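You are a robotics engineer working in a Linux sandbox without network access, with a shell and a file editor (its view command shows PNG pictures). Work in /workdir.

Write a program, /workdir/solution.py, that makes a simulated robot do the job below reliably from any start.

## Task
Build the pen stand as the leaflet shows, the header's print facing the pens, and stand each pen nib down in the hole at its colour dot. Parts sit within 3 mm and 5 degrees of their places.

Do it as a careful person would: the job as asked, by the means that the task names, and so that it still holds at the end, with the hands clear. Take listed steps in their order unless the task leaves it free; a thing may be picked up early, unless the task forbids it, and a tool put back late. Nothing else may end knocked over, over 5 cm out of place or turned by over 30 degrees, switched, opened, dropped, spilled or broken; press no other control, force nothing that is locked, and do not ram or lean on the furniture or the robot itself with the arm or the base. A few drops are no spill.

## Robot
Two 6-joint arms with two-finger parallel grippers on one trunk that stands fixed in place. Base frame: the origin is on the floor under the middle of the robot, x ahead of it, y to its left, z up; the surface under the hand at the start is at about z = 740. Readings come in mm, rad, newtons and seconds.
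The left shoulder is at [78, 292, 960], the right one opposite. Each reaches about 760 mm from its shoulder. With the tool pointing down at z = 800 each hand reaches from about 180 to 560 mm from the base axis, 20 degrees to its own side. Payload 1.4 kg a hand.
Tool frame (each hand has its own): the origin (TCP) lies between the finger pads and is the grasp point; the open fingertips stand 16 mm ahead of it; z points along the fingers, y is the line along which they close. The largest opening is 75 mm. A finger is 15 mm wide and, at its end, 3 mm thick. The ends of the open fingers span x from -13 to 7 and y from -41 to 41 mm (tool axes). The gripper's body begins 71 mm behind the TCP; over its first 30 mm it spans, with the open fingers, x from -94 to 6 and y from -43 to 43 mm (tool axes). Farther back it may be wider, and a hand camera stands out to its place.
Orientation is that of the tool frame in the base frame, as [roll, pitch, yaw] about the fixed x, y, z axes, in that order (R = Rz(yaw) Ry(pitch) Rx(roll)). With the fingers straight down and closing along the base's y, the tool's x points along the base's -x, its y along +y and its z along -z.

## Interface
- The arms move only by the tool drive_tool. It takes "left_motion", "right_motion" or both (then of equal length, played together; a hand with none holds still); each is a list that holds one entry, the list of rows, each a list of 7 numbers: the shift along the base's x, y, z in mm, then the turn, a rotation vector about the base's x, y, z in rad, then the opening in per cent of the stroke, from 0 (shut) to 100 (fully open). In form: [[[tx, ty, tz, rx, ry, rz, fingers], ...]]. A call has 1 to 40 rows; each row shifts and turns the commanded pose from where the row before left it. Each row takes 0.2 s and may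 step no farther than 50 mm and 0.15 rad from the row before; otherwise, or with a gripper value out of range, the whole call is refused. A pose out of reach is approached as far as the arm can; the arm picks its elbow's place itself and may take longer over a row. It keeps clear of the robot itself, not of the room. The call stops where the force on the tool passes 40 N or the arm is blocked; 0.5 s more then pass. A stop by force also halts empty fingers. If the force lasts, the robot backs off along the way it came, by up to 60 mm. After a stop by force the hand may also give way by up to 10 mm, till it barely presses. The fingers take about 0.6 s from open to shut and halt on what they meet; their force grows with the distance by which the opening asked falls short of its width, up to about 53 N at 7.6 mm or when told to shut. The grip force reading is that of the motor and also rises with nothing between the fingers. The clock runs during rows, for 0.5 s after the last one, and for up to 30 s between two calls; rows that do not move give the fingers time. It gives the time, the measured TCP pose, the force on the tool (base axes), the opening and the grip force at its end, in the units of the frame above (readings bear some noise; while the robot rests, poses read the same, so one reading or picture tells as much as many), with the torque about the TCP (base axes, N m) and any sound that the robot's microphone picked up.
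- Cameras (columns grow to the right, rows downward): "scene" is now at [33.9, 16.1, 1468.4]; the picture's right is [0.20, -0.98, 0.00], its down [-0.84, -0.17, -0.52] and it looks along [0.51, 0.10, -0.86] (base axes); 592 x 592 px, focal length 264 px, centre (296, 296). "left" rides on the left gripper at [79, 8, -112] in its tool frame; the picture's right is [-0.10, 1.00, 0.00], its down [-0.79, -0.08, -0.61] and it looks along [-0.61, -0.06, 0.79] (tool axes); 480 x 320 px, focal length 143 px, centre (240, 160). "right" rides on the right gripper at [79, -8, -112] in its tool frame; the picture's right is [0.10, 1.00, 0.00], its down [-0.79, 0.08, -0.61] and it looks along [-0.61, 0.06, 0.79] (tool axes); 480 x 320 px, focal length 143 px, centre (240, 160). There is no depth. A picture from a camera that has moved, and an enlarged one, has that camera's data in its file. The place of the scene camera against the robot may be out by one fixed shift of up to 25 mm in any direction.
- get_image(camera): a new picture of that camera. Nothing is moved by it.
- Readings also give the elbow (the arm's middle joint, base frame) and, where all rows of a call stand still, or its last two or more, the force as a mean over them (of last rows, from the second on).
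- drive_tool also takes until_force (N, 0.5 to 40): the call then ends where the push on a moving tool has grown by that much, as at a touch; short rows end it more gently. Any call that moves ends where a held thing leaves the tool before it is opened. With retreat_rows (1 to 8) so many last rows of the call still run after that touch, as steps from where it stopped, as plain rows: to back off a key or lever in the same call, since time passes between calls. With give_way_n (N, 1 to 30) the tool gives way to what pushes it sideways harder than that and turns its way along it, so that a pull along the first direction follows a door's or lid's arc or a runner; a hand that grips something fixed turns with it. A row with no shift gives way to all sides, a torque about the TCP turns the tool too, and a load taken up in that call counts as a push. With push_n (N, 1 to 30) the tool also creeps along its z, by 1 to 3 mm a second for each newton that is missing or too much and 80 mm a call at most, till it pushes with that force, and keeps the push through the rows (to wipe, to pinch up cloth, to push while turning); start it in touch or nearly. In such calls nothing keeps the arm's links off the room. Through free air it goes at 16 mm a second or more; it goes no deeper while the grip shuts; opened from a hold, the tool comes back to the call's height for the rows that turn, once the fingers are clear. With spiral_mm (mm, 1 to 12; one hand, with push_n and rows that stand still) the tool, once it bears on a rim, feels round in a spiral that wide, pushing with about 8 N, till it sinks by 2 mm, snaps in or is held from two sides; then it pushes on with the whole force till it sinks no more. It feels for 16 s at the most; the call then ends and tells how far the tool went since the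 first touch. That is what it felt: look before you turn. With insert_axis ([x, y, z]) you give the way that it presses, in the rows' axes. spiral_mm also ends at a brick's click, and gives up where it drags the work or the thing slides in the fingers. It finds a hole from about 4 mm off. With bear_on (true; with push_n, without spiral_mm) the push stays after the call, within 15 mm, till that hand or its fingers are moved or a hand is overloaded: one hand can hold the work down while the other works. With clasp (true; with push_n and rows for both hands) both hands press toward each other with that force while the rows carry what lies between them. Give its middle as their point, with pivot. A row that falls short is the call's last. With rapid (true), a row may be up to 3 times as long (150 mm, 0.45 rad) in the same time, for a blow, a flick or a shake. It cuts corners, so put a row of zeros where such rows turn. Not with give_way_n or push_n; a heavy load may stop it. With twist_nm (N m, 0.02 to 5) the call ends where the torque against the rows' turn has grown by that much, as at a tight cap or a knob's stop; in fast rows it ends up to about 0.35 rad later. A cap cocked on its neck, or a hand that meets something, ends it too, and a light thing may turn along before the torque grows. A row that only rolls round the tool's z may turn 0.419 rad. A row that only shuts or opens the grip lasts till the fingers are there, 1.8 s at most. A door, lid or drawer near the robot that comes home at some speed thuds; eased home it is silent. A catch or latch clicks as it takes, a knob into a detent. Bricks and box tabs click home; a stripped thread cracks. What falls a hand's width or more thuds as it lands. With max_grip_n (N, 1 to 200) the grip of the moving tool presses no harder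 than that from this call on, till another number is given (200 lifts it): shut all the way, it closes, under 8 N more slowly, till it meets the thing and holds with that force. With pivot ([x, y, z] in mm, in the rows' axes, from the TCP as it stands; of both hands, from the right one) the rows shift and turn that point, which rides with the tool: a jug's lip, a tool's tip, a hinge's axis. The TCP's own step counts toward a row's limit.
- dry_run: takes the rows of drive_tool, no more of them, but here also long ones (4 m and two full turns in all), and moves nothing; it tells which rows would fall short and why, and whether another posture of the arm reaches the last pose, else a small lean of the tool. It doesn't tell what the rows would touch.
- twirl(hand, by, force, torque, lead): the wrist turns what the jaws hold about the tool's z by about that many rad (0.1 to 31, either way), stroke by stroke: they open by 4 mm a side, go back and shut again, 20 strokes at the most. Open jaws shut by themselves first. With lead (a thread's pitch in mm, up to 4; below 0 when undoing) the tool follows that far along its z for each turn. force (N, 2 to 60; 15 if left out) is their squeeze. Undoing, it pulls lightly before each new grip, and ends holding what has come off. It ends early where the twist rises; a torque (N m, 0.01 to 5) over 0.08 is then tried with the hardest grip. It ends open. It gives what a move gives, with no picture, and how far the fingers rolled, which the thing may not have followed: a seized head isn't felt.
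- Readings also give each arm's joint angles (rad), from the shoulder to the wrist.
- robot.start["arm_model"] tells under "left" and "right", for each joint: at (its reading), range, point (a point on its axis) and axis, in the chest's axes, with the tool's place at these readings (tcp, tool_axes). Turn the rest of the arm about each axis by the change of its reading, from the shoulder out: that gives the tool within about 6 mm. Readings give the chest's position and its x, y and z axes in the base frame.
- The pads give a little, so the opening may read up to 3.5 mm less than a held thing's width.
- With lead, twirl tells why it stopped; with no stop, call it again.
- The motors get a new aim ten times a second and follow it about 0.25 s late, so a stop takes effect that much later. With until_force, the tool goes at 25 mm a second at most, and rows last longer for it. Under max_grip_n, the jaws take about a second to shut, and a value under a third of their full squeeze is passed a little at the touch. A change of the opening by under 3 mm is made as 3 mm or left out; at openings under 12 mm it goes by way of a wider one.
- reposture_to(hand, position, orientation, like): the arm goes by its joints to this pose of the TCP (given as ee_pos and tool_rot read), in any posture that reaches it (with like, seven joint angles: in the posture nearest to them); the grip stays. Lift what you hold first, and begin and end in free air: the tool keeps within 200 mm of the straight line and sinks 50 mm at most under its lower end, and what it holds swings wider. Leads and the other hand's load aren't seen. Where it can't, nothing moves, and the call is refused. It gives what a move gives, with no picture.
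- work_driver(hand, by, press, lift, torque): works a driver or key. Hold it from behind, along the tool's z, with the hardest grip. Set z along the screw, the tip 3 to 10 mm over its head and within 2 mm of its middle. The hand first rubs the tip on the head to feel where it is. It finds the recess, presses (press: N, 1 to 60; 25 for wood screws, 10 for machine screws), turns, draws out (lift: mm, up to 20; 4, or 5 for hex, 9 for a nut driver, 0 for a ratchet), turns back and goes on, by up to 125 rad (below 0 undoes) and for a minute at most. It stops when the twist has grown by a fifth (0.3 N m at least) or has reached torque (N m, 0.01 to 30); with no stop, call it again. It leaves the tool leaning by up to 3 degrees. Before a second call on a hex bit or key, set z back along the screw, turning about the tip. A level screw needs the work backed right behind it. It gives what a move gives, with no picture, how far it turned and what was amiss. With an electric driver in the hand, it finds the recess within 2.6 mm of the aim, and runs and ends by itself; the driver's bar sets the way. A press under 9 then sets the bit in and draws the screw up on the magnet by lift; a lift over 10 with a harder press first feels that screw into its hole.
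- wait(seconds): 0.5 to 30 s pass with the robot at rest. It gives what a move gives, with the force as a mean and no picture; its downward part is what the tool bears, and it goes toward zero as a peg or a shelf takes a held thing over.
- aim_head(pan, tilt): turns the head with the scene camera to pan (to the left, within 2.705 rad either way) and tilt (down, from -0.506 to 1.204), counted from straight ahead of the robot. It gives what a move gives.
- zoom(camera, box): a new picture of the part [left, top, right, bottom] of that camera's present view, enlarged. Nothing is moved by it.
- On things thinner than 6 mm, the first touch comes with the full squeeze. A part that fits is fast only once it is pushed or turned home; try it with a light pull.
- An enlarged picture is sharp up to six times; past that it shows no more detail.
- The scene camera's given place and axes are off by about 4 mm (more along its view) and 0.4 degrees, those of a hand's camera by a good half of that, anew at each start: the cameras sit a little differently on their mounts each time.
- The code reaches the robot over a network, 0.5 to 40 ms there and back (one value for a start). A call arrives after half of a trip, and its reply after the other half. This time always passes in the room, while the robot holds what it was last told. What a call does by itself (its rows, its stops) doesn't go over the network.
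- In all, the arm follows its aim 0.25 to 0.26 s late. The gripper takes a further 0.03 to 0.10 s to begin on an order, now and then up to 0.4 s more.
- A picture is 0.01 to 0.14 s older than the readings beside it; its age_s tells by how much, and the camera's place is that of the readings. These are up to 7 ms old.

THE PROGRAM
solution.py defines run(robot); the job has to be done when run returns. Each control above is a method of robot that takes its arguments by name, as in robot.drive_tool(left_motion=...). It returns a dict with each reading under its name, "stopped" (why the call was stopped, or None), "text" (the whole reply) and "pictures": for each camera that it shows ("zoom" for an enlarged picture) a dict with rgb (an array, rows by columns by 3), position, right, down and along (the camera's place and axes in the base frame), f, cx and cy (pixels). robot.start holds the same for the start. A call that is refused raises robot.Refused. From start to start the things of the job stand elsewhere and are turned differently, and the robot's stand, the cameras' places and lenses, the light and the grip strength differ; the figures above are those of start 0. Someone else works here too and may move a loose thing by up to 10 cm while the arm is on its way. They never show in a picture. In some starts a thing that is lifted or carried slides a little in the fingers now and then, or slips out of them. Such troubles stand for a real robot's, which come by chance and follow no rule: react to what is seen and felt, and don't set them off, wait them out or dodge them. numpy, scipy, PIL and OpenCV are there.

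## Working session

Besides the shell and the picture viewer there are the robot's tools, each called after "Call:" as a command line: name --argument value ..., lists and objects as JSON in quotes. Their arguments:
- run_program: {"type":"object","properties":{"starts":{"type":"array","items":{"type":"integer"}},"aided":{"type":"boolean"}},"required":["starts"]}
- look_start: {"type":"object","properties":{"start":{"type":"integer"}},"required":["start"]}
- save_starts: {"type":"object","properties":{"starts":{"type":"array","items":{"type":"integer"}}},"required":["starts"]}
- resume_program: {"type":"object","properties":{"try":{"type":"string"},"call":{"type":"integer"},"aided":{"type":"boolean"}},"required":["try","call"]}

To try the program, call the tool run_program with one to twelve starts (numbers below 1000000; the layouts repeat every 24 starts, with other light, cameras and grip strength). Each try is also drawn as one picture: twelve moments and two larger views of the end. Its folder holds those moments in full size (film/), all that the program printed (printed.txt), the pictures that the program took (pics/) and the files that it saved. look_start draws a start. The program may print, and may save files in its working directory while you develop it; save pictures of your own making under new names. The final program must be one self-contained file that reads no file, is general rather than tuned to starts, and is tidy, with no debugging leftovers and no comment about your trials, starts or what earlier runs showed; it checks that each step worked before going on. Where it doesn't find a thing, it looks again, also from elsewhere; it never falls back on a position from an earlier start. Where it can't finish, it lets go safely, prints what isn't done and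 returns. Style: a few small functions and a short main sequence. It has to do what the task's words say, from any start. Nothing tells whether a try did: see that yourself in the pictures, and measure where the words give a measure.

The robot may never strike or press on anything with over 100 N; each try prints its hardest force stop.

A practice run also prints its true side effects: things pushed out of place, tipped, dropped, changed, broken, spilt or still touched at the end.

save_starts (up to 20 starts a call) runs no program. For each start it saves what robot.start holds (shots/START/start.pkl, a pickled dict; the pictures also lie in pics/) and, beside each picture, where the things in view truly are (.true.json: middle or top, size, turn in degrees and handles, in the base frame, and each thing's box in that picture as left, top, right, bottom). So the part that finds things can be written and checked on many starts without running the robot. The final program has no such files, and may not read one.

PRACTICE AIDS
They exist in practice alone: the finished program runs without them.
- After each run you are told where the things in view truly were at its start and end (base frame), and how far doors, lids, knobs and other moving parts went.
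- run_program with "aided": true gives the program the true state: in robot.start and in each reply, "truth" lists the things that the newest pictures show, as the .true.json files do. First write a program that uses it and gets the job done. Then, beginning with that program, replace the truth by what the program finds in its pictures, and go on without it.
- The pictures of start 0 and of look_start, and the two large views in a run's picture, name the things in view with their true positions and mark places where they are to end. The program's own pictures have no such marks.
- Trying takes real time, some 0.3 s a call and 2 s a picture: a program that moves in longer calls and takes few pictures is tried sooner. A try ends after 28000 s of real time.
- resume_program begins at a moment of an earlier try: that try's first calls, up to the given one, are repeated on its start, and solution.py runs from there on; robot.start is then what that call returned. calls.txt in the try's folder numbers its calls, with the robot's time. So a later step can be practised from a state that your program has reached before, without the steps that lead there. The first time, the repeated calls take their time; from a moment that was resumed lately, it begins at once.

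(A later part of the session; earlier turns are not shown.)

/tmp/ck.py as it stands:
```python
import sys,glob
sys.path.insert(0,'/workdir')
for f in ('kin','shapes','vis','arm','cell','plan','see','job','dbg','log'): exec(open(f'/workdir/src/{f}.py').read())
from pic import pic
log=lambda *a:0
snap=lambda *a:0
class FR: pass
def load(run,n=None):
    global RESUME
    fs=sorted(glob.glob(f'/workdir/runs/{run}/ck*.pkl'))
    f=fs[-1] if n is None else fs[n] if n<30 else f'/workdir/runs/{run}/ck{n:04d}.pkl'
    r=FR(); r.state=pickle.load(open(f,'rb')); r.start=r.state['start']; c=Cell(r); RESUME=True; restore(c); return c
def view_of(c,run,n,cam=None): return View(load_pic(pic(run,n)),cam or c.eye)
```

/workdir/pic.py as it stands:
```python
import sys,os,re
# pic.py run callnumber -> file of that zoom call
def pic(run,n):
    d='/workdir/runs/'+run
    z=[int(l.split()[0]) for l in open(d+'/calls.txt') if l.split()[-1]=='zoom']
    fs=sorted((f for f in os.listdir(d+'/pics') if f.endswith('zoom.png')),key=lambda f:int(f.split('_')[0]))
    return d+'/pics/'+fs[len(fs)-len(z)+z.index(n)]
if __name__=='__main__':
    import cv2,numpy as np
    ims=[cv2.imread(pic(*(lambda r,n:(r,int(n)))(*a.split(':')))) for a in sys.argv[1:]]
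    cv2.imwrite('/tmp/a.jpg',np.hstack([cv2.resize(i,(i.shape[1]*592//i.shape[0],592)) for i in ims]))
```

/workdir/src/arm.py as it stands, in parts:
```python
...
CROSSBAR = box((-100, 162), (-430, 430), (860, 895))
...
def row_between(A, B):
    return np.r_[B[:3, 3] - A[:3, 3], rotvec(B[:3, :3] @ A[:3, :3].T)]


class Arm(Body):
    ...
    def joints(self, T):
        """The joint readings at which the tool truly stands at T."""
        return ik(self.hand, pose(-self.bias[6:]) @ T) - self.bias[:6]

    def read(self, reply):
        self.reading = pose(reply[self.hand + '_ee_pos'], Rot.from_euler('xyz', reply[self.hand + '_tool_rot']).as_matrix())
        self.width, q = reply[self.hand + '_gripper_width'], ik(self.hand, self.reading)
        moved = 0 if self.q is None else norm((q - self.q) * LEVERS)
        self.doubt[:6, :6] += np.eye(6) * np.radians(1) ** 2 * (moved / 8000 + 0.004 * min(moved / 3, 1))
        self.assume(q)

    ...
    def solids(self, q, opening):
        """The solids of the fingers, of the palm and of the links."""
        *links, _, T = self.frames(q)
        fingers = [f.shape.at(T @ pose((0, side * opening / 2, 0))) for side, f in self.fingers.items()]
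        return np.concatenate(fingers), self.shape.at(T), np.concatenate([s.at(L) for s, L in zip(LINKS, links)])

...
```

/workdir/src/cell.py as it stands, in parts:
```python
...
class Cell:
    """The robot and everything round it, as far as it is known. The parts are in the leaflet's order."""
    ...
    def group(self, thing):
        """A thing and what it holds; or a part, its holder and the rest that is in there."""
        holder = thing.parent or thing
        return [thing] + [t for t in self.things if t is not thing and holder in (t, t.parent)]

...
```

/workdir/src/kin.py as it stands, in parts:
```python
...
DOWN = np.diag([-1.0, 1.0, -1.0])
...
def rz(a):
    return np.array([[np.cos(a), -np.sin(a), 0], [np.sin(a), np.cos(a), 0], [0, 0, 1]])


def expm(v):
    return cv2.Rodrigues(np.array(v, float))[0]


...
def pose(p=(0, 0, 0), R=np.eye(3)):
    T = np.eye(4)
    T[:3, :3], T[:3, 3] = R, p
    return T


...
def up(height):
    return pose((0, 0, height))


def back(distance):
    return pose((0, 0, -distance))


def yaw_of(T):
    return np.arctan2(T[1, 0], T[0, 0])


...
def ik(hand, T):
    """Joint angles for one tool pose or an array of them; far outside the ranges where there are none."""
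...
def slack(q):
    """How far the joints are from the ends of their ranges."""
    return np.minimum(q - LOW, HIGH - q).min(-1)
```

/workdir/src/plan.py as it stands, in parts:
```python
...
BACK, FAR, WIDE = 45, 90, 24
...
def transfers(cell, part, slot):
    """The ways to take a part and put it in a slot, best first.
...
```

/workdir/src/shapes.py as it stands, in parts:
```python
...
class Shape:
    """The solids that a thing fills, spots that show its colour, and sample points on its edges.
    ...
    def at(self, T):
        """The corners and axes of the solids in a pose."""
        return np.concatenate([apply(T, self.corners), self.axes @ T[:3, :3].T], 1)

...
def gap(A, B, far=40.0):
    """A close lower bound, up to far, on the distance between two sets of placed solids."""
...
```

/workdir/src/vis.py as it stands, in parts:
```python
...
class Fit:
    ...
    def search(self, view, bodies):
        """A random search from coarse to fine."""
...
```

Call:
run_program --starts '[0]' --aided true

```text
start 0: the program ran to its end; ended at 16 s after 14 calls; force stops 0; side effects: none; picture: runs/038_start0/film.png
truly, at the start (base frame, mm): pen stand base middle [452.0, 101.0, 751.0], turned -83.0 degrees; side panel middle [326.0, 426.0, 809.0], turned -6.0 degrees; side panel middle [380.0, 418.0, 809.0], turned 174.0 degrees; header board middle [446.0, 420.0, 871.0], turned -96.0 degrees; step block middle [299.0, 158.0, 763.0], turned -114.0 degrees; three-hole plate middle [345.0, -119.0, 757.0], turned -96.0 degrees; two-hole plate middle [265.0, -111.0, 757.0], turned -96.0 degrees; stick pen middle [522.0, -119.0, 820.0], turned -113.0 degrees; stick pen middle [506.0, -158.0, 820.0], turned -113.0 degrees;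 stick pen middle [490.0, -196.0, 820.0], turned -113.0 degrees; stick pen middle [473.0, -235.0, 820.0], turned -113.0 degrees; stick pen middle [457.0, -274.0, 820.0], turned -113.0 degrees; slotted block middle [386.0, 427.0, 753.0], turned -96.0 degrees; plate rest middle [305.0, -115.0, 747.0], turned -96.0 degrees; pen block middle [490.0, -195.0, 760.0], turned -113.0 degrees
truly, at the end (base frame, mm): pen stand base middle [452.0, 101.0, 751.0], turned -83.0 degrees; side panel middle [326.0, 426.0, 809.0], turned -6.0 degrees; side panel middle [380.0, 418.0, 809.0], turned 174.0 degrees; header board middle [446.0, 420.0, 871.0], turned -96.0 degrees; step block middle [299.0, 158.0, 763.0], turned -114.0 degrees; three-hole plate middle [345.0, -119.0, 757.0], turned -96.0 degrees; two-hole plate middle [265.0, -111.0, 757.0], turned -96.0 degrees; stick pen middle [522.0, -119.0, 820.0], turned -113.0 degrees; stick pen middle [506.0, -158.0, 820.0], turned -113.0 degrees; stick pen middle [490.0, -196.0, 820.0], turned -113.0 degrees; stick pen middle [473.0, -235.0, 820.0], turned -113.0 degrees; stick pen middle [457.0, -274.0, 820.0], turned -113.0 degrees; slotted block middle [386.0, 427.0, 753.0], turned -96.0 degrees; pen block middle [490.0, -195.0, 760.0], turned -113.0 degrees; plate rest middle [305.0, -115.0, 747.0], turned -96.0 degrees
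{'at': [-0.45012, 0.09739, 0.0, 1.60884, 1.43065, 1.59034, -0.44768], 'range': [[-2.58309, 3.01942], [-1.53589, 2.05949], [0.0, 0.0], [0.03491, 3.05433], [-1.53589, 1.53589], [0.03491, 3.10669], [-2.05949, 2.05949]], 'point': [[60.0, -300.0, -40.9], [78.0, -308.7, 0.0], [78.0, -308.7, 0.0], [101.1, -319.9, 262.7], [327.0, -429.0, 289.1], [362.9, -446.4, 215.3], [327.2, -429.9, 179.8]], 'axis': [[0.0, 0.0, 1.0], [0.4351, 0.9004, 0.0], [0.0, 0.0, 0.0], [0.4351, 0.9004, 0.0], [0.4351, 0.9004, 0.0], [-0.9004, 0.4351, -0.0047], [-0.0043, -0.0196, -0.9998]], 'slides': [False, False, False, False, False, False, False], 'tcp': [282.6, -432.3, 49.0], 'tool_axes': [[-1.0, 0.0026, 0.0042], [0.0025, 0.9998, -0.0196], [-0.0043, -0.0196, -0.9998]]}
0 -0.6 0.3 [ 368. -300. 1021.] right hand would fall short: row 11, 12, 13 (row 11: the arm would meet the robot's body; short by 25.0 mm and 0.052 rad; no clear posture reaches the last pose from here; it does with the tool turned by [-0.332, 0.367, -0.157] rad about the base axes)
0 -0.6 -0.4 [ 427. -300. 1178.] every row is in reach
0 -0.6 0.8 [ 269. -300.  952.] right hand would fall short: row 2, 3, 4, 5, 6, 7, 8, 9, 10, 11, 12, 13 (row 2: the arm would meet the robot's body; short by 4.0 mm and 0.017 rad; no clear posture reaches the last pose from here)
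-0.6 -0.3 0.0 [ 365. -508.  981.] right hand would fall short: row 10, 11, 12, 13 (row 10: the arm would meet the robot's body; short by 8.0 mm and 0.017 rad; no clear posture reaches the last pose from here)
-0.6 -0.9 -0.8 [ 260. -436. 1357.] every row is in reach
[-0.6  -0.7   2.54 -0.2   1.57  0.  ] [-0.6  -0.7   2.53 -0.2   1.57 -0.  ] [ 340. -491. 1097.]
[-0.6  -0.7   2.58 -0.2   1.57  0.  ] [-0.6  -0.7   2.58 -0.2   1.57 -0.  ] [ 336. -490. 1075.]
[-0.6  -0.7   2.62 -0.2   1.57  0.  ] [-0.6  -0.7   2.61 -0.2   1.57  0.  ] [ 334. -488. 1059.]
[-0.6  -0.7   2.66 -0.2   1.57  0.  ] [-0.6  -0.7   2.66 -0.2   1.57  0.  ] [ 330. -485. 1038.]
[-0.6  -0.7   2.7  -0.2   1.57  0.  ] [-0.6  -0.71  2.7  -0.2   1.57  0.  ] [ 325. -482. 1018.]
[-0.6  -0.7   2.74 -0.2   1.57  0.  ] [-0.6  -0.7   2.73 -0.2   1.57  0.  ] [ 321. -478. 1001.]
[-0.6  -0.7   2.78 -0.2   1.57  0.  ] [-0.6  -0.7   2.78 -0.2   1.57  0.  ] [ 315. -475.  982.]
[-0.6  -0.7   2.82 -0.2   1.57  0.  ] [-0.6  -0.7   2.82 -0.19  1.57  0.  ] [ 308. -469.  963.]
```

```bash
cd /workdir; cat > /tmp/x6.py <<'EOF'
def run(robot):
    import re
    cell=Cell(robot); rng=np.random.default_rng(1); out=[]
    CB=Shape(CROSSBAR).at(np.eye(4))
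    for arm in cell.arms:
      n=0
      while n<70:
        R=expm(rng.normal(size=3)*0.25)@rz(rng.uniform(-np.pi,np.pi))@DOWN
        T=pose((330,rng.uniform(-400,400),rng.uniform(750,900)),R)
        # move in till my gap is 35
        ok=False
        for k in range(200):
            q=ik(arm.hand,T)
            if slack(q)<0.05: break
            g=gap(np.concatenate([*arm.solids(q,75)[:2],arm.solids(q,75)[2][1:]]),CB,60)
            if g<36: ok=k>0; break
            T=pose((-max(1,g-35),0,0))@T
        if not ok or slack(ik(arm.hand,pose((-40,0,0))@T))<0.03: continue
        n+=1
        rows=[row_between(arm.aim,up(150)@pose((60,0,0))@T),np.r_[0,0,-150,0,0,0],np.r_[-60,0,0,0,0,0]]+[np.r_[-1.2,0,0,0,0,0]]*37
        r=robot.dry_run(**{arm.hand+'_motion':[[[*map(float,x),100.] for x in rows]]})
        m=re.search(r'\(row (\d+): (.*?); short by ([\d.]+) mm and ([\d.]+)',r['text'])
        if not m: print(arm.hand,'none',r['text'][:60]); continue
        k=int(m.group(1))-3
        q=ik(arm.hand,pose((-1.2*k,0,0))@T); f,p,l=arm.solids(q,75)
        print(arm.hand,k,m.group(2)[-16:],m.group(3),m.group(4),'gaps',[round(float(gap(s,CB,60))) for s in (f,p,l[1:])],'yaw',round(np.degrees(yaw_of(T))),'z',round(T[2,3]),'y',round(T[1,3]))
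EOF
python3 build.py /tmp/x6.py; grep -n "def palm_shape" -A22 src/shapes.py; grep -n "^LINKS" -B2 -A8 src/shapes.py; grep -n "def obstacles" -A8 src/cell.py
```

```text
2055 lines
187:def palm_shape(side):
188-    lens = Solid(apply(pose((88, 8 * side, -119), ry(-0.657)), box((-12, 12), (-12, 12), (-12, 10)).corners[:8]))
189-    return Shape(box((-95, 6), (-45, 45), (-92, -63)), rod(-44, 0, 33, (-196, -92)), box((-95, -70), (-16, 16), (-112, -92)),
190-                 box((-15, 80), (4 * side - 7, 4 * side + 7), (-128, -117)), lens)
191-
192-
193-LINKS = (Shape(box((-45, 55), (-48, 48), (-65, 35))), Shape(box((-38, 38), (-40, 40), (70, 295))),
194-         Shape(box((-95, -25), (-36, 36), (20, 275)), box((-60, 35), (-36, 36), (-35, 60))),
195-         Shape(Solid(apply(pose((0, 0, 74), ry(np.pi / 2)), rod(0, 0, 32, (-103, -30)).corners)),
196-               Solid([(x, y, z) for y in (-34, 34)
197-                      for x, z in ((32, -25), (-25, -32), (-60, 10), (-60, 74), (0, 74), (32, 25))])))
198-
199-
200-def spread(shift, turn):
201-    """A pose's covariance, from its deviations in mm and degrees."""
202-    return np.diag(np.r_[np.broadcast_to(shift, 3), np.radians(np.broadcast_to(turn, 3))] ** 2 + 1e-12)
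203-
204-
205-class Body:
206-    """A frame, fixed to its parent or to the room, with the covariance of its pose and perhaps a shape."""
207-
208-    def __init__(self, local, shape=None, parent=None, name='', doubt=spread(0, 0)):
209-        self.local, self.shape, self.parent, self.name, self.doubt = local, shape, parent, name, doubt
191-
192-
193:LINKS = (Shape(box((-45, 55), (-48, 48), (-65, 35))), Shape(box((-38, 38), (-40, 40), (70, 295))),
194-         Shape(box((-95, -25), (-36, 36), (20, 275)), box((-60, 35), (-36, 36), (-35, 60))),
195-         Shape(Solid(apply(pose((0, 0, 74), ry(np.pi / 2)), rod(0, 0, 32, (-103, -30)).corners)),
196-               Solid([(x, y, z) for y in (-34, 34)
197-                      for x, z in ((32, -25), (-25, -32), (-60, 10), (-60, 74), (0, 74), (32, 25))])))
198-
199-
200-def spread(shift, turn):
201-    """A pose's covariance, from its deviations in mm and degrees."""
170:    def obstacles(self, *but):
171-        return np.concatenate([ROOM, solids_of([t for t in self.things if t not in but])])
172-
173-    def shoot(self, camera, points, pad=8):
174-        """An enlarged picture of the given points."""
175-        whole = View(self.lenses[camera.name], camera)
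176-        uv = whole.project(points).clip(0, whole.size)
177-        half = np.maximum(np.ptp(uv, axis=0) / 2 + pad, 40)
178-        half = np.minimum((half / whole.size).max(), 0.5) * whole.size
```

Call:
run_program --starts '[0]' --aided true

```text
start 0: the program ran to its end; ended at 4 s after 140 calls; force stops 0; side effects: none; picture: runs/039_start0/film.png
truly, at the start (base frame, mm): pen stand base middle [452.0, 101.0, 751.0], turned -83.0 degrees; side panel middle [326.0, 426.0, 809.0], turned -6.0 degrees; side panel middle [380.0, 418.0, 809.0], turned 174.0 degrees; header board middle [446.0, 420.0, 871.0], turned -96.0 degrees; step block middle [299.0, 158.0, 763.0], turned -114.0 degrees; three-hole plate middle [345.0, -119.0, 757.0], turned -96.0 degrees; two-hole plate middle [265.0, -111.0, 757.0], turned -96.0 degrees; stick pen middle [522.0, -119.0, 820.0], turned -113.0 degrees; stick pen middle [506.0, -158.0, 820.0], turned -113.0 degrees; stick pen middle [490.0, -196.0, 820.0], turned -113.0 degrees; stick pen middle [473.0, -235.0, 820.0], turned -113.0 degrees; stick pen middle [457.0, -274.0, 820.0], turned -113.0 degrees; slotted block middle [386.0, 427.0, 753.0], turned -96.0 degrees; plate rest middle [305.0, -115.0, 747.0], turned -96.0 degrees; pen block middle [490.0, -195.0, 760.0], turned -113.0 degrees
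truly, at the end (base frame, mm): pen stand base middle [452.0, 101.0, 751.0], turned -83.0 degrees; side panel middle [326.0, 426.0, 809.0], turned -6.0 degrees; side panel middle [380.0, 418.0, 809.0], turned 174.0 degrees; header board middle [446.0, 420.0, 871.0], turned -96.0 degrees; step block middle [299.0, 158.0, 763.0], turned -114.0 degrees; three-hole plate middle [345.0, -119.0, 757.0], turned -96.0 degrees; two-hole plate middle [265.0, -111.0, 757.0], turned -96.0 degrees; stick pen middle [522.0, -119.0, 820.0], turned -113.0 degrees; stick pen middle [506.0, -158.0, 820.0], turned -113.0 degrees; stick pen middle [490.0, -196.0, 820.0], turned -113.0 degrees; stick pen middle [473.0, -235.0, 820.0], turned -113.0 degrees; stick pen middle [457.0, -274.0, 820.0], turned -113.0 degrees; slotted block middle [386.0, 427.0, 753.0], turned -96.0 degrees; plate rest middle [305.0, -115.0, 747.0], turned -96.0 degrees; pen block middle [490.0, -195.0, 760.0], turned -113.0 degrees
ight 33 the robot's body 4.0 0.0 gaps [-5, 13, 60] yaw -63 z 805 y -333
right none every row is in reach
right -2 et the other arm 11.0 0.017 gaps [37, 47, 60] yaw -128 z 853 y 64
right none every row is in reach
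right -2 at the shoulder) 42.0 0.192 gaps [38, 58, 60] yaw 158 z 835 y -309
right none every row is in reach
right -2 at the shoulder) 226.0 0.96 gaps [37, 60, 60] yaw -103 z 897 y -120
right 36 the robot's body 4.0 0.0 gaps [-8, 3, 60] yaw 54 z 812 y -358
right -2 at the shoulder) 169.0 1.082 gaps [37, 51, 60] yaw -45 z 878 y -76
right none every row is in reach
right -2 at the shoulder) 121.0 0.419 gaps [37, 56, 60] yaw -77 z 858 y 84
right none every row is in reach
right none every row is in reach
right none every row is in reach
right none every row is in reach
right 21 the robot's body 4.0 0.0 gaps [60, 20, 59] yaw 146 z 752 y -333
right -2 at the shoulder) 112.0 0.681 gaps [37, 60, 60] yaw 102 z 896 y -212
right none every row is in reach
right none every row is in reach
right -2 et the other arm 158.0 0.524 gaps [37, 52, 60] yaw -44 z 808 y 258
right 37 the robot's body 3.0 0.0 gaps [-9, 9, 60] yaw -106 z 823 y -258
right none every row is in reach
right -2 et the other arm 10.0 0.035 gaps [37, 56, 60] yaw -67 z 772 y 119
right -2 et the other arm 86.0 0.314 gaps [37, 53, 60] yaw -53 z 777 y 156
right 36 the robot's body 4.0 0.0 gaps [-8, 5, 60] yaw -141 z 833 y -152
right 28 the robot's body 3.0 0.0 gaps [60, 7, 60] yaw -159 z 759 y -111
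right 29 the robot's body 4.0 0.0 gaps [13, 18, 60] yaw -108 z 774 y -85
right -2 at the shoulder) 169.0 0.646 gaps [38, 54, 60] yaw -109 z 855 y -98
right -2 et the other arm 39.0 0.052 gaps [37, 42, 60] yaw -152 z 880 y 96
right 7 the robot's body 4.0 0.0 gaps [29, 32, 60] yaw 175 z 802 y -263
right -2 et the other arm 96.0 0.314 gaps [37, 55, 60] yaw -78 z 820 y 104
right none every row is in reach
right none every row is in reach
right -2 at the shoulder) 119.0 0.122 gaps [38, 42, 60] yaw 179 z 882 y -134
right none every row is in reach
right 23 the robot's body 4.0 0.0 gaps [34, 8, 60] yaw 116 z 767 y -392
right none every row is in reach
right -2 et the other arm 117.0 0.454 gaps [38, 60, 60] yaw -47 z 887 y 170
right none every row is in reach
right 36 the robot's body 3.0 0.0 gaps [-8, 7, 60] yaw -178 z 845 y -162
right -2 at the shoulder) 36.0 0.227 gaps [60, 37, 60] yaw 174 z 824 y -370
right -2 at the shoulder) 41.0 0.087 gaps [37, 60, 60] yaw 161 z 892 y -227
right none every row is in reach
```

```bash
cd /workdir; grep "robot's body" runs/039_start0/printed.txt
```

```text
left 32 the robot's body 3.0 0.0 gaps [-3, 26, 60] yaw 170 z 863 y 9
left 32 the robot's body 4.0 0.0 gaps [-3, 16, 60] yaw -97 z 792 y 268
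left 34 the robot's body 4.0 0.0 gaps [-6, 13, 60] yaw 81 z 782 y 215
left 33 the robot's body 4.0 0.0 gaps [-5, 14, 60] yaw -101 z 815 y 123
left 28 the robot's body 3.0 0.0 gaps [60, 9, 60] yaw -178 z 755 y 89
left 30 the robot's body 3.0 0.0 gaps [0, 17, 60] yaw 116 z 820 y 251
left 35 the robot's body 3.0 0.0 gaps [-7, 10, 60] yaw -127 z 825 y 231
left 35 the robot's body 4.0 0.0 gaps [5, 31, 60] yaw 135 z 887 y 293
left 32 the robot's body 3.0 0.0 gaps [3, 14, 60] yaw 79 z 801 y 257
left 26 the robot's body 3.0 0.0 gaps [58, 6, 15] yaw 39 z 762 y -122
left 27 the robot's body 4.0 0.0 gaps [26, 23, 43] yaw -109 z 751 y 377
left 20 the robot's body 3.0 0.0 gaps [37, 12, 32] yaw 86 z 770 y 157
left 30 the robot's body 4.0 0.0 gaps [-1, 27, 60] yaw -177 z 864 y 181
left 34 the robot's body 4.0 0.0 gaps [-5, -6, 60] yaw 122 z 802 y 103
left 31 the robot's body 4.0 0.0 gaps [-2, 18, 60] yaw 88 z 804 y 202
left 31 the robot's body 3.0 0.0 gaps [-2, 17, 60] yaw 108 z 788 y 85
left 36 the robot's body 4.0 0.0 gaps [-7, 6, 60] yaw -123 z 820 y 36
left 32 the robot's body 4.0 0.0 gaps [17, 15, 33] yaw 93 z 780 y 163
left 28 the robot's body 4.0 0.0 gaps [2, 21, 60] yaw -158 z 853 y 189
left 22 the robot's body 4.0 0.0 gaps [15, 21, 60] yaw -70 z 784 y 367
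left 32 the robot's body 4.0 0.0 gaps [-3, 6, 60] yaw -115 z 784 y 400
right 31 the robot's body 4.0 0.0 gaps [-2, 35, 60] yaw 140 z 868 y 17
right 37 the robot's body 4.0 0.0 gaps [-3, 5, 60] yaw 119 z 795 y -50
right 18 the robot's body 4.0 0.0 gaps [14, 22, 60] yaw -130 z 784 y -283
right 29 the robot's body 4.0 0.0 gaps [10, 37, 60] yaw 142 z 880 y -294
right 29 the robot's body 3.0 0.0 gaps [2, 56, 60] yaw -168 z 895 y -317
right 37 the robot's body 4.0 0.0 gaps [-6, 14, 60] yaw -132 z 837 y -357
right 0 the robot's body 40.0 0.0 gaps [35, 54, 60] yaw -171 z 890 y -267
right 33 the robot's body 4.0 0.0 gaps [-5, 13, 60] yaw -63 z 805 y -333
right 36 the robot's body 4.0 0.0 gaps [-8, 3, 60] yaw 54 z 812 y -358
right 21 the robot's body 4.0 0.0 gaps [60, 20, 59] yaw 146 z 752 y -333
right 37 the robot's body 3.0 0.0 gaps [-9, 9, 60] yaw -106 z 823 y -258
right 36 the robot's body 4.0 0.0 gaps [-8, 5, 60] yaw -141 z 833 y -152
right 28 the robot's body 3.0 0.0 gaps [60, 7, 60] yaw -159 z 759 y -111
right 29 the robot's body 4.0 0.0 gaps [13, 18, 60] yaw -108 z 774 y -85
right 7 the robot's body 4.0 0.0 gaps [29, 32, 60] yaw 175 z 802 y -263
right 23 the robot's body 4.0 0.0 gaps [34, 8, 60] yaw 116 z 767 y -392
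right 36 the robot's body 3.0 0.0 gaps [-8, 7, 60] yaw -178 z 845 y -162
```

```bash
cd /workdir; grep -n "TROUBLE" -B8 -A6 runs/036_start92/log.txt | cut -c1-200 | head -50; grep -n "CROSSBAR\|ROOM\|\.read(" src/{arm,cell,plan,see,job,vis}.py; grep -l "robot's body" runs/0[23]*/printed.txt
```

```text
110-SEATED left side panel [-0.04  0.47 -1.02 -0.12  0.15 -0.15]
111-CHECKPOINT 138 t 209.5
112-PICK step block left 0.25 [  0.   0.  32.   0. 160.   0.] (np.int64(92), np.int64(92))
113-   route right 1 30 60 57
114-   route left 3 22 35 11
115-  look 27 stepbl:93/96 all 93/96 z 2.7
116-    settle left [ 0.81 -0.41 -0.1   0.04  0.06  0.04] 0.9 [0. 0. 0. 0. 0. 0.]
117-  look 28 stepbl:87/96 all 87/96 z 1.0
118:TROUBLE the left hand stopped: row 2 (row 2: the arm would meet the robot's body; short by 4.0 mm and 0.017 rad) call 148
119-   route left 3 30 7 56
120-  look 29 base:98 rights:96 leftsi:94 all 97 z 0.7
121-   review right side panel 0.96
122-   review left side panel 0.94
123-  look 30 rack:99 header:93 all 96 z 1.1
124-   review header 0.94
--
131-   review pen 0.84
132-   review pen 0.77
133-   review pen 0.8
134-  look 33 stepbl:98 all 98 z 0.5
135-CHECKPOINT 158 t 244.5
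136-PICK step block left 0.25 [-20.   0.  32.   0. 170.   0.] (np.int64(92), np.int64(92))
137-   route left 2 22 56 8
138-  look 34 stepbl:91/94 all 91/94 z 0.4
139:TROUBLE it found no way there; nothing moved call 163
140-   route left 2 30 7 56
141-  look 35 base:98 rights:95 leftsi:94 all 97 z 0.4
142-   review right side panel 0.95
143-   review left side panel 0.94
144-  look 36 rack:99 header:94 all 97 z 0.3
145-   review header 0.95
src/arm.py:8:CROSSBAR = box((-100, 162), (-430, 430), (860, 895))
src/arm.py:9:ROOM = Shape(box((0, 1000), (-900, 900), (600, TABLE)), CROSSBAR, box((-60, 50), (-50, 50), (895, 1500)),
src/arm.py:36:        self.read(robot.start)
src/arm.py:105:            self.read(reply)
src/arm.py:106:            self.other.read(reply)
src/arm.py:118:            self.read(self.robot.reposture_to(hand=self.hand, position=position, orientation=orientation, like=like))
src/cell.py:157:        self.things, self.trunk = [*holders, *self.parts], Body(np.eye(4), Shape(CROSSBAR))
src/cell.py:171:        return np.concatenate([ROOM, solids_of([t for t in self.things if t not in but])])
src/plan.py:241:    others, fixed = cell.obstacles(*cell.group(base))[1:], cell.obstacles(*cell.group(base), cell.block)[len(ROOM):]
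runs/032_start9/printed.txt
runs/036_start92/printed.txt
runs/038_start0/printed.txt
runs/039_start0/printed.txt
```

```bash
cd /workdir; grep -n "STRAIGHTEN\|now \|SEATED header\|^END\|^   header" -A0 runs/036_start*/log.txt | cut -c1-200; sed -n '/PICK header/,/CHECKPOINT/p' runs/036_start84/log.txt | cut -c1-200 | tail -22
```

```text
runs/036_start84/log.txt:201:SEATED header [-0.36 -0.05 -0.35 -2.88  0.02 -0.13]
--
runs/036_start84/log.txt:203:STRAIGHTEN left [-0.36 -0.05 -0.35 -2.88  0.02 -0.13] [-30.   0. 222.   0. 120.   0.] (np.int64(53), np.int64(53))
--
runs/036_start84/log.txt:215:   now [-0.3   0.44 -0.26  1.31  0.   -0.05]
--
runs/036_start84/log.txt:369:STRAIGHTEN left [-0.32  0.04  0.25  1.32  0.13 -0.01] [-30.   0. 222.   0. 120.   0.] (np.int64(53), np.int64(53))
--
runs/036_start84/log.txt:382:   now [-0.12  0.19 -0.12  2.49  0.05 -0.01]
runs/036_start84/log.txt:383:STRAIGHTEN left [-0.12  0.19 -0.12  2.49  0.05 -0.01] [-30.   0. 222.   0. 120.   0.] (np.int64(53), np.int64(53))
--
runs/036_start84/log.txt:397:   now [-0.12  0.08 -0.13  0.73  0.05  0.01]
--
runs/036_start84/log.txt:552:END 
--
runs/036_start84/log.txt:556:   header [-0.27  0.19  0.01  0.86  0.09  0.28] 
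--
runs/036_start85/log.txt:235:SEATED header [ 0.07 -0.05 -0.78 -2.88  0.08  0.09]
--
runs/036_start85/log.txt:237:STRAIGHTEN left [ 0.07 -0.05 -0.78 -2.88  0.08  0.09] [  0.   0. 205.   0. 150.   0.] (np.int64(53), np.int64(53))
--
runs/036_start85/log.txt:248:   now [-0.09  0.03 -0.35 -0.12  0.09  0.03]
--
runs/036_start85/log.txt:525:END 
--
runs/036_start85/log.txt:529:   header [ 0.04  0.14 -0.58 -0.18  0.09  0.05] 
--
runs/036_start86/log.txt:205:SEATED header [ 0.27 -0.02  0.06 -0.03 -0.05 -0.22]
--
runs/036_start86/log.txt:492:END 
--
runs/036_start86/log.txt:496:   header [ 0.32 -0.18 -0.14 -0.12  0.03 -0.14] 
--
runs/036_start87/log.txt:213:SEATED header [-0.25  0.17  0.61  2.83  0.07  0.07]
--
runs/036_start87/log.txt:215:STRAIGHTEN left [-0.25  0.17  0.61  2.83  0.07  0.07] [  0.   0. 222.   0. 120.   0.] (np.int64(53), np.int64(53))
--
runs/036_start87/log.txt:229:   now [-0.09 -0.11  0.16  0.05  0.01  0.02]
--
runs/036_start87/log.txt:536:END 
--
runs/036_start87/log.txt:540:   header [-0.15  0.65  0.08  0.24  0.08  0.15] 
--
runs/036_start88/log.txt:195:SEATED header [ 0.15  0.22  0.3   2.6  -0.06 -0.02]
--
runs/036_start88/log.txt:197:STRAIGHTEN left [ 0.15  0.22  0.3   2.6  -0.06 -0.02] [  0.   0. 222.   0. 130.   0.] (np.int64(53), np.int64(53))
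--
runs/036_start88/log.txt:211:   now [ 0.03  0.4  -0.5  -0.03  0.   -0.1 ]
--
runs/036_start88/log.txt:504:END 
--
runs/036_start88/log.txt:508:   header [ 0.07  0.2  -0.3  -0.09  0.09  0.08] 
--
runs/036_start89/log.txt:958:SEATED header [-0.14  0.51 -0.3   2.7   0.03  0.03]
--
runs/036_start89/log.txt:960:STRAIGHTEN left [-0.14  0.51 -0.3   2.7   0.03  0.03] [  0.   0. 222.   0. 120.   0.] (np.int64(53), np.int64(53))
--
runs/036_start89/log.txt:973:   now [-0.19  0.24 -0.06  0.01  0.01 -0.07]
--
runs/036_start89/log.txt:1244:END 
--
runs/036_start89/log.txt:1248:   header [-0.77  0.21  0.24  0.03  0.2   0.05] 
--
runs/036_start90/log.txt:286:SEATED header [ 0.08  0.03 -0.16 -2.82 -0.03 -0.11]
--
runs/036_start90/log.txt:288:STRAIGHTEN left [ 0.08  0.03 -0.16 -2.82 -0.03 -0.11] [  0.   0. 222.   0. 120.   0.] (np.int64(53), np.int64(53))
--
runs/036_start90/log.txt:300:   now [ 0.11  0.08 -0.09 -0.09 -0.01 -0.02]
--
runs/036_start90/log.txt:571:END 
--
runs/036_start90/log.txt:575:   header [ 0.07 -0.18  0.27 -0.13  0.12  0.08] 
--
runs/036_start91/log.txt:516:STRAIGHTEN left [-0.17  0.71  0.27  2.9  -0.04 -0.04] [  0.   0. 222.   0. 120.   0.] (np.int64(53), np.int64(53))
--
runs/036_start91/log.txt:527:   now [-0.23  0.09 -0.18  0.03  0.03  0.03]
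--
runs/036_start91/log.txt:793:END 
--
runs/036_start91/log.txt:797:   header [-0.57 -0.13  0.35  0.05  0.07 -0.  ] 
--
runs/036_start92/log.txt:231:SEATED header [ 0.16  0.43  0.76 -2.52 -0.02 -0.07]
--
runs/036_start92/log.txt:233:STRAIGHTEN left [ 0.16  0.43  0.76 -2.52 -0.02 -0.07] [  0.   0. 205.   0. 140.   0.] (np.int64(53), np.int64(53))
--
runs/036_start92/log.txt:244:   now [0.2  0.12 0.24 0.03 0.02 0.03]
--
runs/036_start92/log.txt:523:END 
--
runs/036_start92/log.txt:527:   header [0.42 0.54 0.35 0.03 0.02 0.02] 
--
runs/036_start93/log.txt:209:SEATED header [-0.12  0.42 -0.06  1.22  0.09  0.08]
--
runs/036_start93/log.txt:333:STRAIGHTEN left [ 0.08  0.25 -0.91 -2.94  0.04  0.23] [  0.   0. 222.   0. 130.   0.] (np.int64(53), np.int64(53))
--
runs/036_start93/log.txt:349:   now [ 0.22  0.4  -0.39 -0.22  0.01 -0.02]
--
runs/036_start93/log.txt:519:END 
--
runs/036_start93/log.txt:523:   header [ 0.57  1.34 -0.3  -0.03 -0.07 -0.04] 
--
runs/036_start94/log.txt:312:SEATED header [-0.38 -0.03  0.24 -0.    0.13  0.27]
--
runs/036_start94/log.txt:585:END 
--
runs/036_start94/log.txt:589:   header [-0.31  0.15  0.57  0.11  0.15  0.36] 
--
runs/036_start95/log.txt:263:SEATED header [ 0.44  0.29 -0.06  0.02 -0.02 -0.01]
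--
runs/036_start95/log.txt:553:END 
--
runs/036_start95/log.txt:557:   header [ 0.5  -0.13  0.63  0.02  0.1  -0.13] 
   part off 19 [-0.37 -0.81  4.13 -0.09  0.25 -0.1 ] in hand [-1.13 -0.22  0.31 -0.19  0.75 -0.3 ]
    settle left [ 2.33 -1.46  0.04  0.16  0.29 -0.15] 4.0 [-0.02 -0.37  0.02 -0.76 -0.3   0.12]
    settle left [-0.3   1.27 -0.11 -0.23  0.04  0.06] 2.2 [-0.02 -0.33 -0.12 -0.81 -0.31  0.18]
    settle left [ 0.66  0.36 -1.05 -0.01  0.28 -0.36] 2.4 [-0.02 -0.36 -0.05 -0.8  -0.37  0.17]
  look 41 base:99/95/96 rights:89/94/86 leftsi:92/80/95 stepbl:94/94/91 header:97/94/87 all 96/96/91 z 1.2
   part off 19 [-1.93 -1.32 -0.42 -0.42  0.22  0.13] in hand [-1.1  -0.21  0.11 -0.15  0.69 -0.33]
    settle left [ 2.12  1.37  0.64  0.04 -0.15  0.  ] 2.6 [ 0.02 -0.4   0.09 -1.02 -0.4   0.17]
    settle left [-0.64 -0.39  0.39  0.06 -0.27 -0.05] 1.9 [ 0.07 -0.48  0.06 -0.91 -0.33  0.19]
    settle left [ 0.01 -0.29 -0.68  0.05  0.13 -0.03] 1.2 [ 0.06 -0.46 -0.01 -0.78 -0.27  0.11]
  look 42 base:99/95/96 rights:88/93/88 leftsi:94/80/95 stepbl:93/94/91 header:96/92/81 all 96/95/90 z 0.8
   part off 19 [-1.24 -0.18  0.67 -0.    0.22  0.04] in hand [-1.24 -0.17  0.14 -0.18  0.78 -0.34]
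    settle left [ 0.12 -0.82 -0.19  0.09  0.16 -0.02] 1.4 [ 0.07 -0.45  0.02 -0.89 -0.28  0.16]
    settle left [ 1.08  0.71  0.7  -0.09 -0.07 -0.17] 1.4 [ 0.05 -0.43  0.03 -0.98 -0.3   0.2 ]
    settle left [-0.07 -0.17  0.9   0.05 -0.05  0.15] 1.1 [ 0.07 -0.46 -0.02 -0.86 -0.3   0.12]
  look 43 base:99/95/97 rights:88/89/84 leftsi:93/80/98 stepbl:94/94/95 header:97/94/83 all 96/93/91 z 0.7
   part off 19 [ 1.01 -0.1  -0.45  0.08 -0.1  -0.14] in hand [-1.03 -0.17  0.   -0.19  0.75 -0.33]
    lower (0, 0, 0) [-1.1   1.15 -2.29 -0.13 -0.12 -0.15] 2.1
  look 44 base:98/95/97 rights:91/86/89 leftsi:93/55/98 stepbl:94/90/90 header:76/90/85 all 93/86/92 z 1.4
   part off 0 [-0.08  0.39 -0.03  0.06 -0.09  0.1 ] in hand [-0.59 -0.13 -0.04 -0.14  0.74 -0.31]
  look 45 header:76/97/77 base:99/96/96 rights:91/92/88 leftsi:92/60/97 stepbl:94/92/90 all 92/91/89 z 2.4
SEATED header [-0.36 -0.05 -0.35 -2.88  0.02 -0.13]
CHECKPOINT 250 t 394.9
```

```bash
cd /workdir; sed -n '146,200p' runs/036_start92/log.txt | cut -c1-160 | grep -v review; cat > /tmp/t41.py <<'EOF'
exec(open('/tmp/ck.py').read())
import glob,os
CB=Shape(CROSSBAR).at(np.eye(4))
runs=sorted(glob.glob('/workdir/runs/036_*'))+sorted(glob.glob('/workdir/runs/03[0-3]_*'))
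for r in runs:
    run=os.path.basename(r)
    if len(glob.glob(r+'/ck*.pkl'))<3: continue
    try: c=load(run,2)
    except Exception as e: print(run,'ERR',e); continue
    if c.block.parent is c.base: continue
    out=[]
    for n,p in zip(range(40),transfers(c,c.block,c.block.place)):
        f,pa,l=p.arm.solids(p.arm.joints(c.block.T@p.before),p.openings[0])
        f2,pa2,l2=p.arm.solids(p.arm.joints(c.block.T@p.before@back(BACK)),p.openings[0])
        out.append((round(min(gap(pa,CB,60),gap(pa2,CB,60))),round(p.ease,2)))
    print(run,np.round(c.block.T[:2,3]),out[:1],'best',max(out,default=None),'first roomy',next(((i,o) for i,o in enumerate(out) if o[0]>=27),None))
EOF
python3 /tmp/t41.py 2>&1 | sed 's/np.float64//g'
```

```text
  look 37 plater:76 frontp:92 backpl:92 all 88 z 0.3
  look 38 penblo:98 pen:82 pen:79 pen:84 pen:80 pen:76 all 84 z 0.5
  look 39 stepbl:98 all 98 z 0.3
CHECKPOINT 172 t 269.5
PICK step block left 0.25 [  0.   0.  32.   0. 150.   0.] (np.int64(92), np.int64(92))
   route left 3 22 56 16
  look 40 stepbl:95/96 all 95/96 z 1.0
    settle left [ 0.2   0.78  1.66  0.23 -0.08 -0.16] 1.8 [0. 0. 0. 0. 0. 0.]
  look 41 stepbl:96/96 all 96/96 z 2.6
    settle left [ 0.14  0.69  0.07  0.24 -0.03 -0.03] 0.6 [0. 0. 0. 0. 0. 0.]
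   at grasp [ 0.14  0.69  0.07  0.24 -0.03 -0.03]
   width step block 41.4
    settle left [ 2.78 -1.21  1.8   0.8   0.19 -0.39] 3.6 [0. 0. 0. 0. 0. 0.]
  look 42 stepbl:93/96 all 93/96 z 1.2
   in hand [ 0.09 -0.06 -0.02 -0.34  0.08 -0.02] 41.4
   route left 2 22 21 12
   watch 9 [np.float64(0.26), np.float64(0.265), np.float64(0.301)] False
   route right 2 22 58 48
  look 43 base:97/98/95 rights:80/80/82 leftsi:87/82/82 stepbl:96/96/84 all 93/94/87 z 3.0
   part off 120 [ 3.19 -5.03 -1.38 -0.84  0.11 -0.37] in hand [ 0.07 -0.08 -0.07 -0.33  0.1   0.07]
    settle left [ 3.86 -3.3   2.22  0.51  0.62 -0.58] 6.5 [0. 0. 0. 0. 0. 0.]
    settle left [ 2.51 -1.6   2.24  0.41  0.02 -0.1 ] 4.0 [-0.04 -0.25 -0.28 -0.18 -0.18 -0.23]
    settle left [-1.33  1.9  -0.1  -0.05  0.13  0.  ] 2.3 [ 0.   -0.39 -0.41 -0.1  -0.07 -0.16]
  look 44 base:96/97/96 rights:80/84/79 leftsi:89/74/85 stepbl:91/80/93 all 92/82/89 z 2.5
   part off 10 [-0.52  3.17  3.84  0.05  0.03  0.19] in hand [ 0.3  -0.08 -0.42 -0.34  0.16  0.05]
    settle left [ 0.37 -0.56  1.44  0.2  -0.08 -0.05] 1.8 [-0.01 -0.49 -0.18 -0.25 -0.11 -0.17]
    settle left [-0.17  0.87 -0.21  0.08  0.32  0.06] 1.2 [-0.02 -0.56 -0.18 -0.22 -0.06 -0.17]
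    settle left [-0.11  0.43  0.82  0.01 -0.09  0.1 ] 1.1 [-0.03 -0.63  0.   -0.4  -0.13 -0.13]
  look 45 base:96/97/97 rights:80/80/79 leftsi:86/87/88 stepbl:96/80/94 all 91/91/90 z 1.4
   part off 10 [ 0.97  0.07 -0.56 -0.02 -0.11 -0.1 ] in hand [ 0.18 -0.07 -0.02 -0.32  0.18  0.01]
    settle left [-1.32  0.96 -0.1   0.18 -0.    0.28] 2.0 [-0.03 -0.68  0.03 -0.36 -0.1  -0.1 ]
    settle left [ 1.2   1.57 -0.18 -0.08  0.17 -0.16] 2.3 [-0.04 -0.75  0.22 -0.52 -0.07 -0.01]
    settle left [ 1.79 -0.69 -0.2   0.15  0.18 -0.16] 2.2 [ 0.01 -0.82  0.31 -0.59 -0.11  0.01]
  look 46 base:96/97/96 rights:80/80/75 leftsi:88/86/87 stepbl:93/80/96 all 92/91/89 z 1.4
   part off 10 [-1.36 -1.29 -0.72 -0.21  0.27  0.03] in hand [ 0.34 -0.05  0.23 -0.31  0.25 -0.  ]
    settle left [ 0.6  -0.79  1.47 -0.03  0.09  0.11] 1.9 [ 0.05 -0.82  0.27 -0.64 -0.12  0.03]
    settle left [ 0.58 -0.17  0.99  0.06 -0.02 -0.14] 1.3 [ 0.01 -0.84  0.18 -0.53 -0.16  0.03]
    settle left [ 1.3  -0.04  1.64 -0.11  0.08  0.06] 2.2 [ 0.02 -0.88  0.17 -0.48 -0.14 -0.01]
  look 47 base:96/97/97 rights:80/80/78 leftsi:90/84/93 stepbl:93/80/94 all 93/89/91 z 1.1
   part off 10 [-1.02  0.5  -2.19  0.08  0.17  0.09] in hand [ 0.32 -0.02  0.13 -0.28  0.32 -0.02]
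    lower (0, 0, 0) [-0.33  0.34 -0.88  0.03  0.06  0.01] 0.9
  look 48 base:96/96/97 rights:80/80/79 leftsi:91/93/88 stepbl:94/80/83 all 94/95/89 z 1.0
   part off 0 [-0.31  0.2  -0.14  0.07  0.02  0.08] in hand [ 0.34 -0.01  0.03 -0.28  0.29 -0.05]
  look 49 stepbl:94/89/94 base:96/97/95 rights:80/97/82 leftsi:81/86/78 all 90/93/89 z 1.4
SEATED step block [-0.26  0.09 -0.51 -0.25 -0.02 -0.04]
CHECKPOINT 225 t 355.4
PICK header left 0.25 [-62.     0.   135.   173.87  -0.    46.59] (np.int64(53), np.int64(53))
   route left 5 22 14 11
036_start84 [304. -54.] [(11, (0.25))] best (60, (0.1)) first roomy (1, (27, (0.17)))
036_start85 [278. -28.] [(50, (0.25))] best (60, (0.25)) first roomy (0, (50, (0.25)))
036_start86 [239.  68.] [(18, (0.25))] best (25, (0.25)) first roomy None
036_start87 [292.  61.] [(60, (0.25))] best (60, (0.25)) first roomy (0, (60, (0.25)))
036_start88 [ 274. -128.] [(46, (0.25))] best (53, (0.06)) first roomy (0, (46, (0.25)))
036_start89 [ 220. -160.] [(10, (0.25))] best (10, (0.25)) first roomy None
036_start90 [369. -79.] [(60, (0.25))] best (60, (0.25)) first roomy (0, (60, (0.25)))
036_start91 [270.  64.] [(60, (0.25))] best (60, (0.25)) first roomy (0, (60, (0.25)))
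036_start92 [248.  67.] [(23, (0.25))] best (31, (0.25)) first roomy (2, (28, (0.25)))
036_start93 [314.   9.] [(60, (0.25))] best (60, (0.25)) first roomy (0, (60, (0.25)))
036_start94 [253.  68.] [(27, (0.1))] best (33, (0.02)) first roomy (0, (27, (0.1)))
036_start95 [311.  49.] [(60, (0.25))] best (60, (0.25)) first roomy (0, (60, (0.25)))
031_start12 [305. -34.] [(11, (0.25))] best (60, (0.1)) first roomy (1, (27, (0.17)))
031_start13 [269. -35.] [(37, (0.25))] best (59, (0.04)) first roomy (0, (37, (0.25)))
031_start14 [242.  77.] [(20, (0.25))] best (42, (0.02)) first roomy (3, (27, (0.25)))
031_start15 [292.  56.] [(60, (0.25))] best (60, (0.25)) first roomy (0, (60, (0.25)))
031_start16 [ 266. -122.] [(38, (0.25))] best (60, (0.25)) first roomy (0, (38, (0.25)))
031_start18 [377. -65.] [(60, (0.25))] best (60, (0.25)) first roomy (0, (60, (0.25)))
031_start19 [328.  24.] [(60, (0.25))] best (60, (0.25)) first roomy (0, (60, (0.25)))
031_start20 [246.  63.] [(21, (0.25))] best (60, (0.15)) first roomy (4, (27, (0.25)))
031_start21 [ 295. -287.] [(60, (0.25))] best (60, (0.25)) first roomy (0, (60, (0.25)))
031_start22 [257.  70.] [(28, (0.06))] best (28, (0.06)) first roomy (0, (28, (0.06)))
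031_start23 [315.  57.] [(60, (0.25))] best (60, (0.25)) first roomy (0, (60, (0.25)))
032_start10 [242. -43.] [(16, (0.25))] best (24, (0.25)) first roomy None
032_start11 [526.  54.] [(60, (0.21))] best (60, (0.21)) first roomy (0, (60, (0.21)))
032_start13 [269. -35.] [(41, (0.25))] best (54, (0.25)) first roomy (0, (41, (0.25)))
032_start15 [294.  57.] [(60, (0.25))] best (60, (0.25)) first roomy (0, (60, (0.25)))
032_start17 [ 246. -146.] [(39, (0.25))] best (39, (0.25)) first roomy (0, (39, (0.25)))
032_start2 [333. 184.] [(16, (0.25))] best (50, (0.04)) first roomy (1, (27, (0.25)))
032_start3 [ 327. -100.] [(10, (0.25))] best (30, (0.25)) first roomy (1, (30, (0.25)))
032_start4 [325.  97.] [(60, (0.25))] best (60, (0.25)) first roomy (0, (60, (0.25)))
032_start5 [270. 170.] [(60, (0.25))] best (60, (0.25)) first roomy (0, (60, (0.25)))
032_start6 [520. 345.] [(60, (0.25))] best (60, (0.25)) first roomy (0, (60, (0.25)))
032_start7 [298. -29.] [(60, (0.25))] best (60, (0.25)) first roomy (0, (60, (0.25)))
032_start9 [310. 145.] [(7, (0.25))] best (16, (0.25)) first roomy None
```

```bash
cd /workdir; sed -n 1,75p src/shapes.py; grep -n "leans" src/*.py
```

```text
# ---------------------------------------------------------------- shapes

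def directions(vectors):
    """Eight unit vectors that hold each of the given directions once at least."""
    vectors = unit(vectors)
    first = ~np.tril(np.abs(vectors @ vectors.T) > 0.999, -1).any(1)
    return np.resize(vectors[first], (8, 3))


class Solid:
    """The convex hull of up to sixteen points."""

    def __init__(self, points):
        points = np.array(points, float)
        hull = ConvexHull(points)
        self.corners, self.faces = np.resize(points, (16, 3)), np.unique(hull.equations.round(5), axis=0)
        self.spots = points[hull.simplices].mean(1)
        self.centre = (points.min(0) + points.max(0)) / 2
        self.radius = norm(points - self.centre).max()
        normals = self.faces[:, :3]
        on = np.abs(points @ normals.T + self.faces[:, 3]) < 0.01
        i, j = np.nonzero(np.triu(on.astype(int) @ on.T > 1, 1))
        self.axes = np.vstack([directions(normals), directions(points[i] - points[j])])


def box(xs, ys, zs):
    return Solid([(x, y, z) for x in xs for y in ys for z in zs])


def rod(x, y, r, zs):
    return Solid([(x + r * np.cos(a), y + r * np.sin(a), z) for a in np.arange(8) * np.pi / 4 for z in zs])


def rect(x, y, w, h, z):
    return [(x + i * w / 2, y + j * h / 2, z) for i, j in ((-1, -1), (1, -1), (1, 1), (-1, 1))]


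class Shape:
    """The solids that a thing fills, spots that show its colour, and sample points on its edges.

    A sample holds its place, the edge's direction, the normals of the two faces that meet there,
    the direction to the brighter side if that is known, and a radius if it is the outline of a rod.
    """

    def __init__(self, *solids):
        self.samples = np.zeros((0, 16))
        self.fill(*solids)

    def fill(self, *solids):
        self.solids = solids
        self.corners, self.axes = np.stack([s.corners for s in solids]), np.stack([s.axes for s in solids])
        self.middle = (self.corners.min((0, 1)) + self.corners.max((0, 1))) / 2
        self.spots = np.vstack([s.spots for s in solids])
        return self

    def at(self, T):
        """The corners and axes of the solids in a pose."""
        return np.concatenate([apply(T, self.corners), self.axes @ T[:3, :3].T], 1)

    def edge(self, a, b, n1, n2, bright=(0, 0, 0), radius=0, step=5):
        a, b = np.array(a, float), np.array(b, float)
        n = max(1, round(norm(b - a) / step))
        rows = [[*(a + (i + 0.5) / n * (b - a)), *unit(b - a), *n1, *n2, *bright, radius] for i in range(n)]
        self.samples = np.vstack([self.samples, rows])
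        return self

    def prism(self, loop, normal, depth, bright=0, step=5):
        """A flat outline, anticlockwise about its normal, drawn out by depth against that normal."""
        top = np.array(loop, float)
        ahead, down = np.roll(top, -1, 0), -depth * normal
        outs = unit(np.cross(ahead - top, normal))
        for a, b, out, before in zip(top, ahead, outs, np.roll(outs, 1, 0)):
            self.edge(a, b, normal, out, -out * bright, step=step)
src/job.py:197:def leans(cell):
src/job.py:206:        plan = leans(cell) and plan_transfer(cell, header, header.place)
src/job.py:324:            if not missing(cell) and not leans(cell):
```

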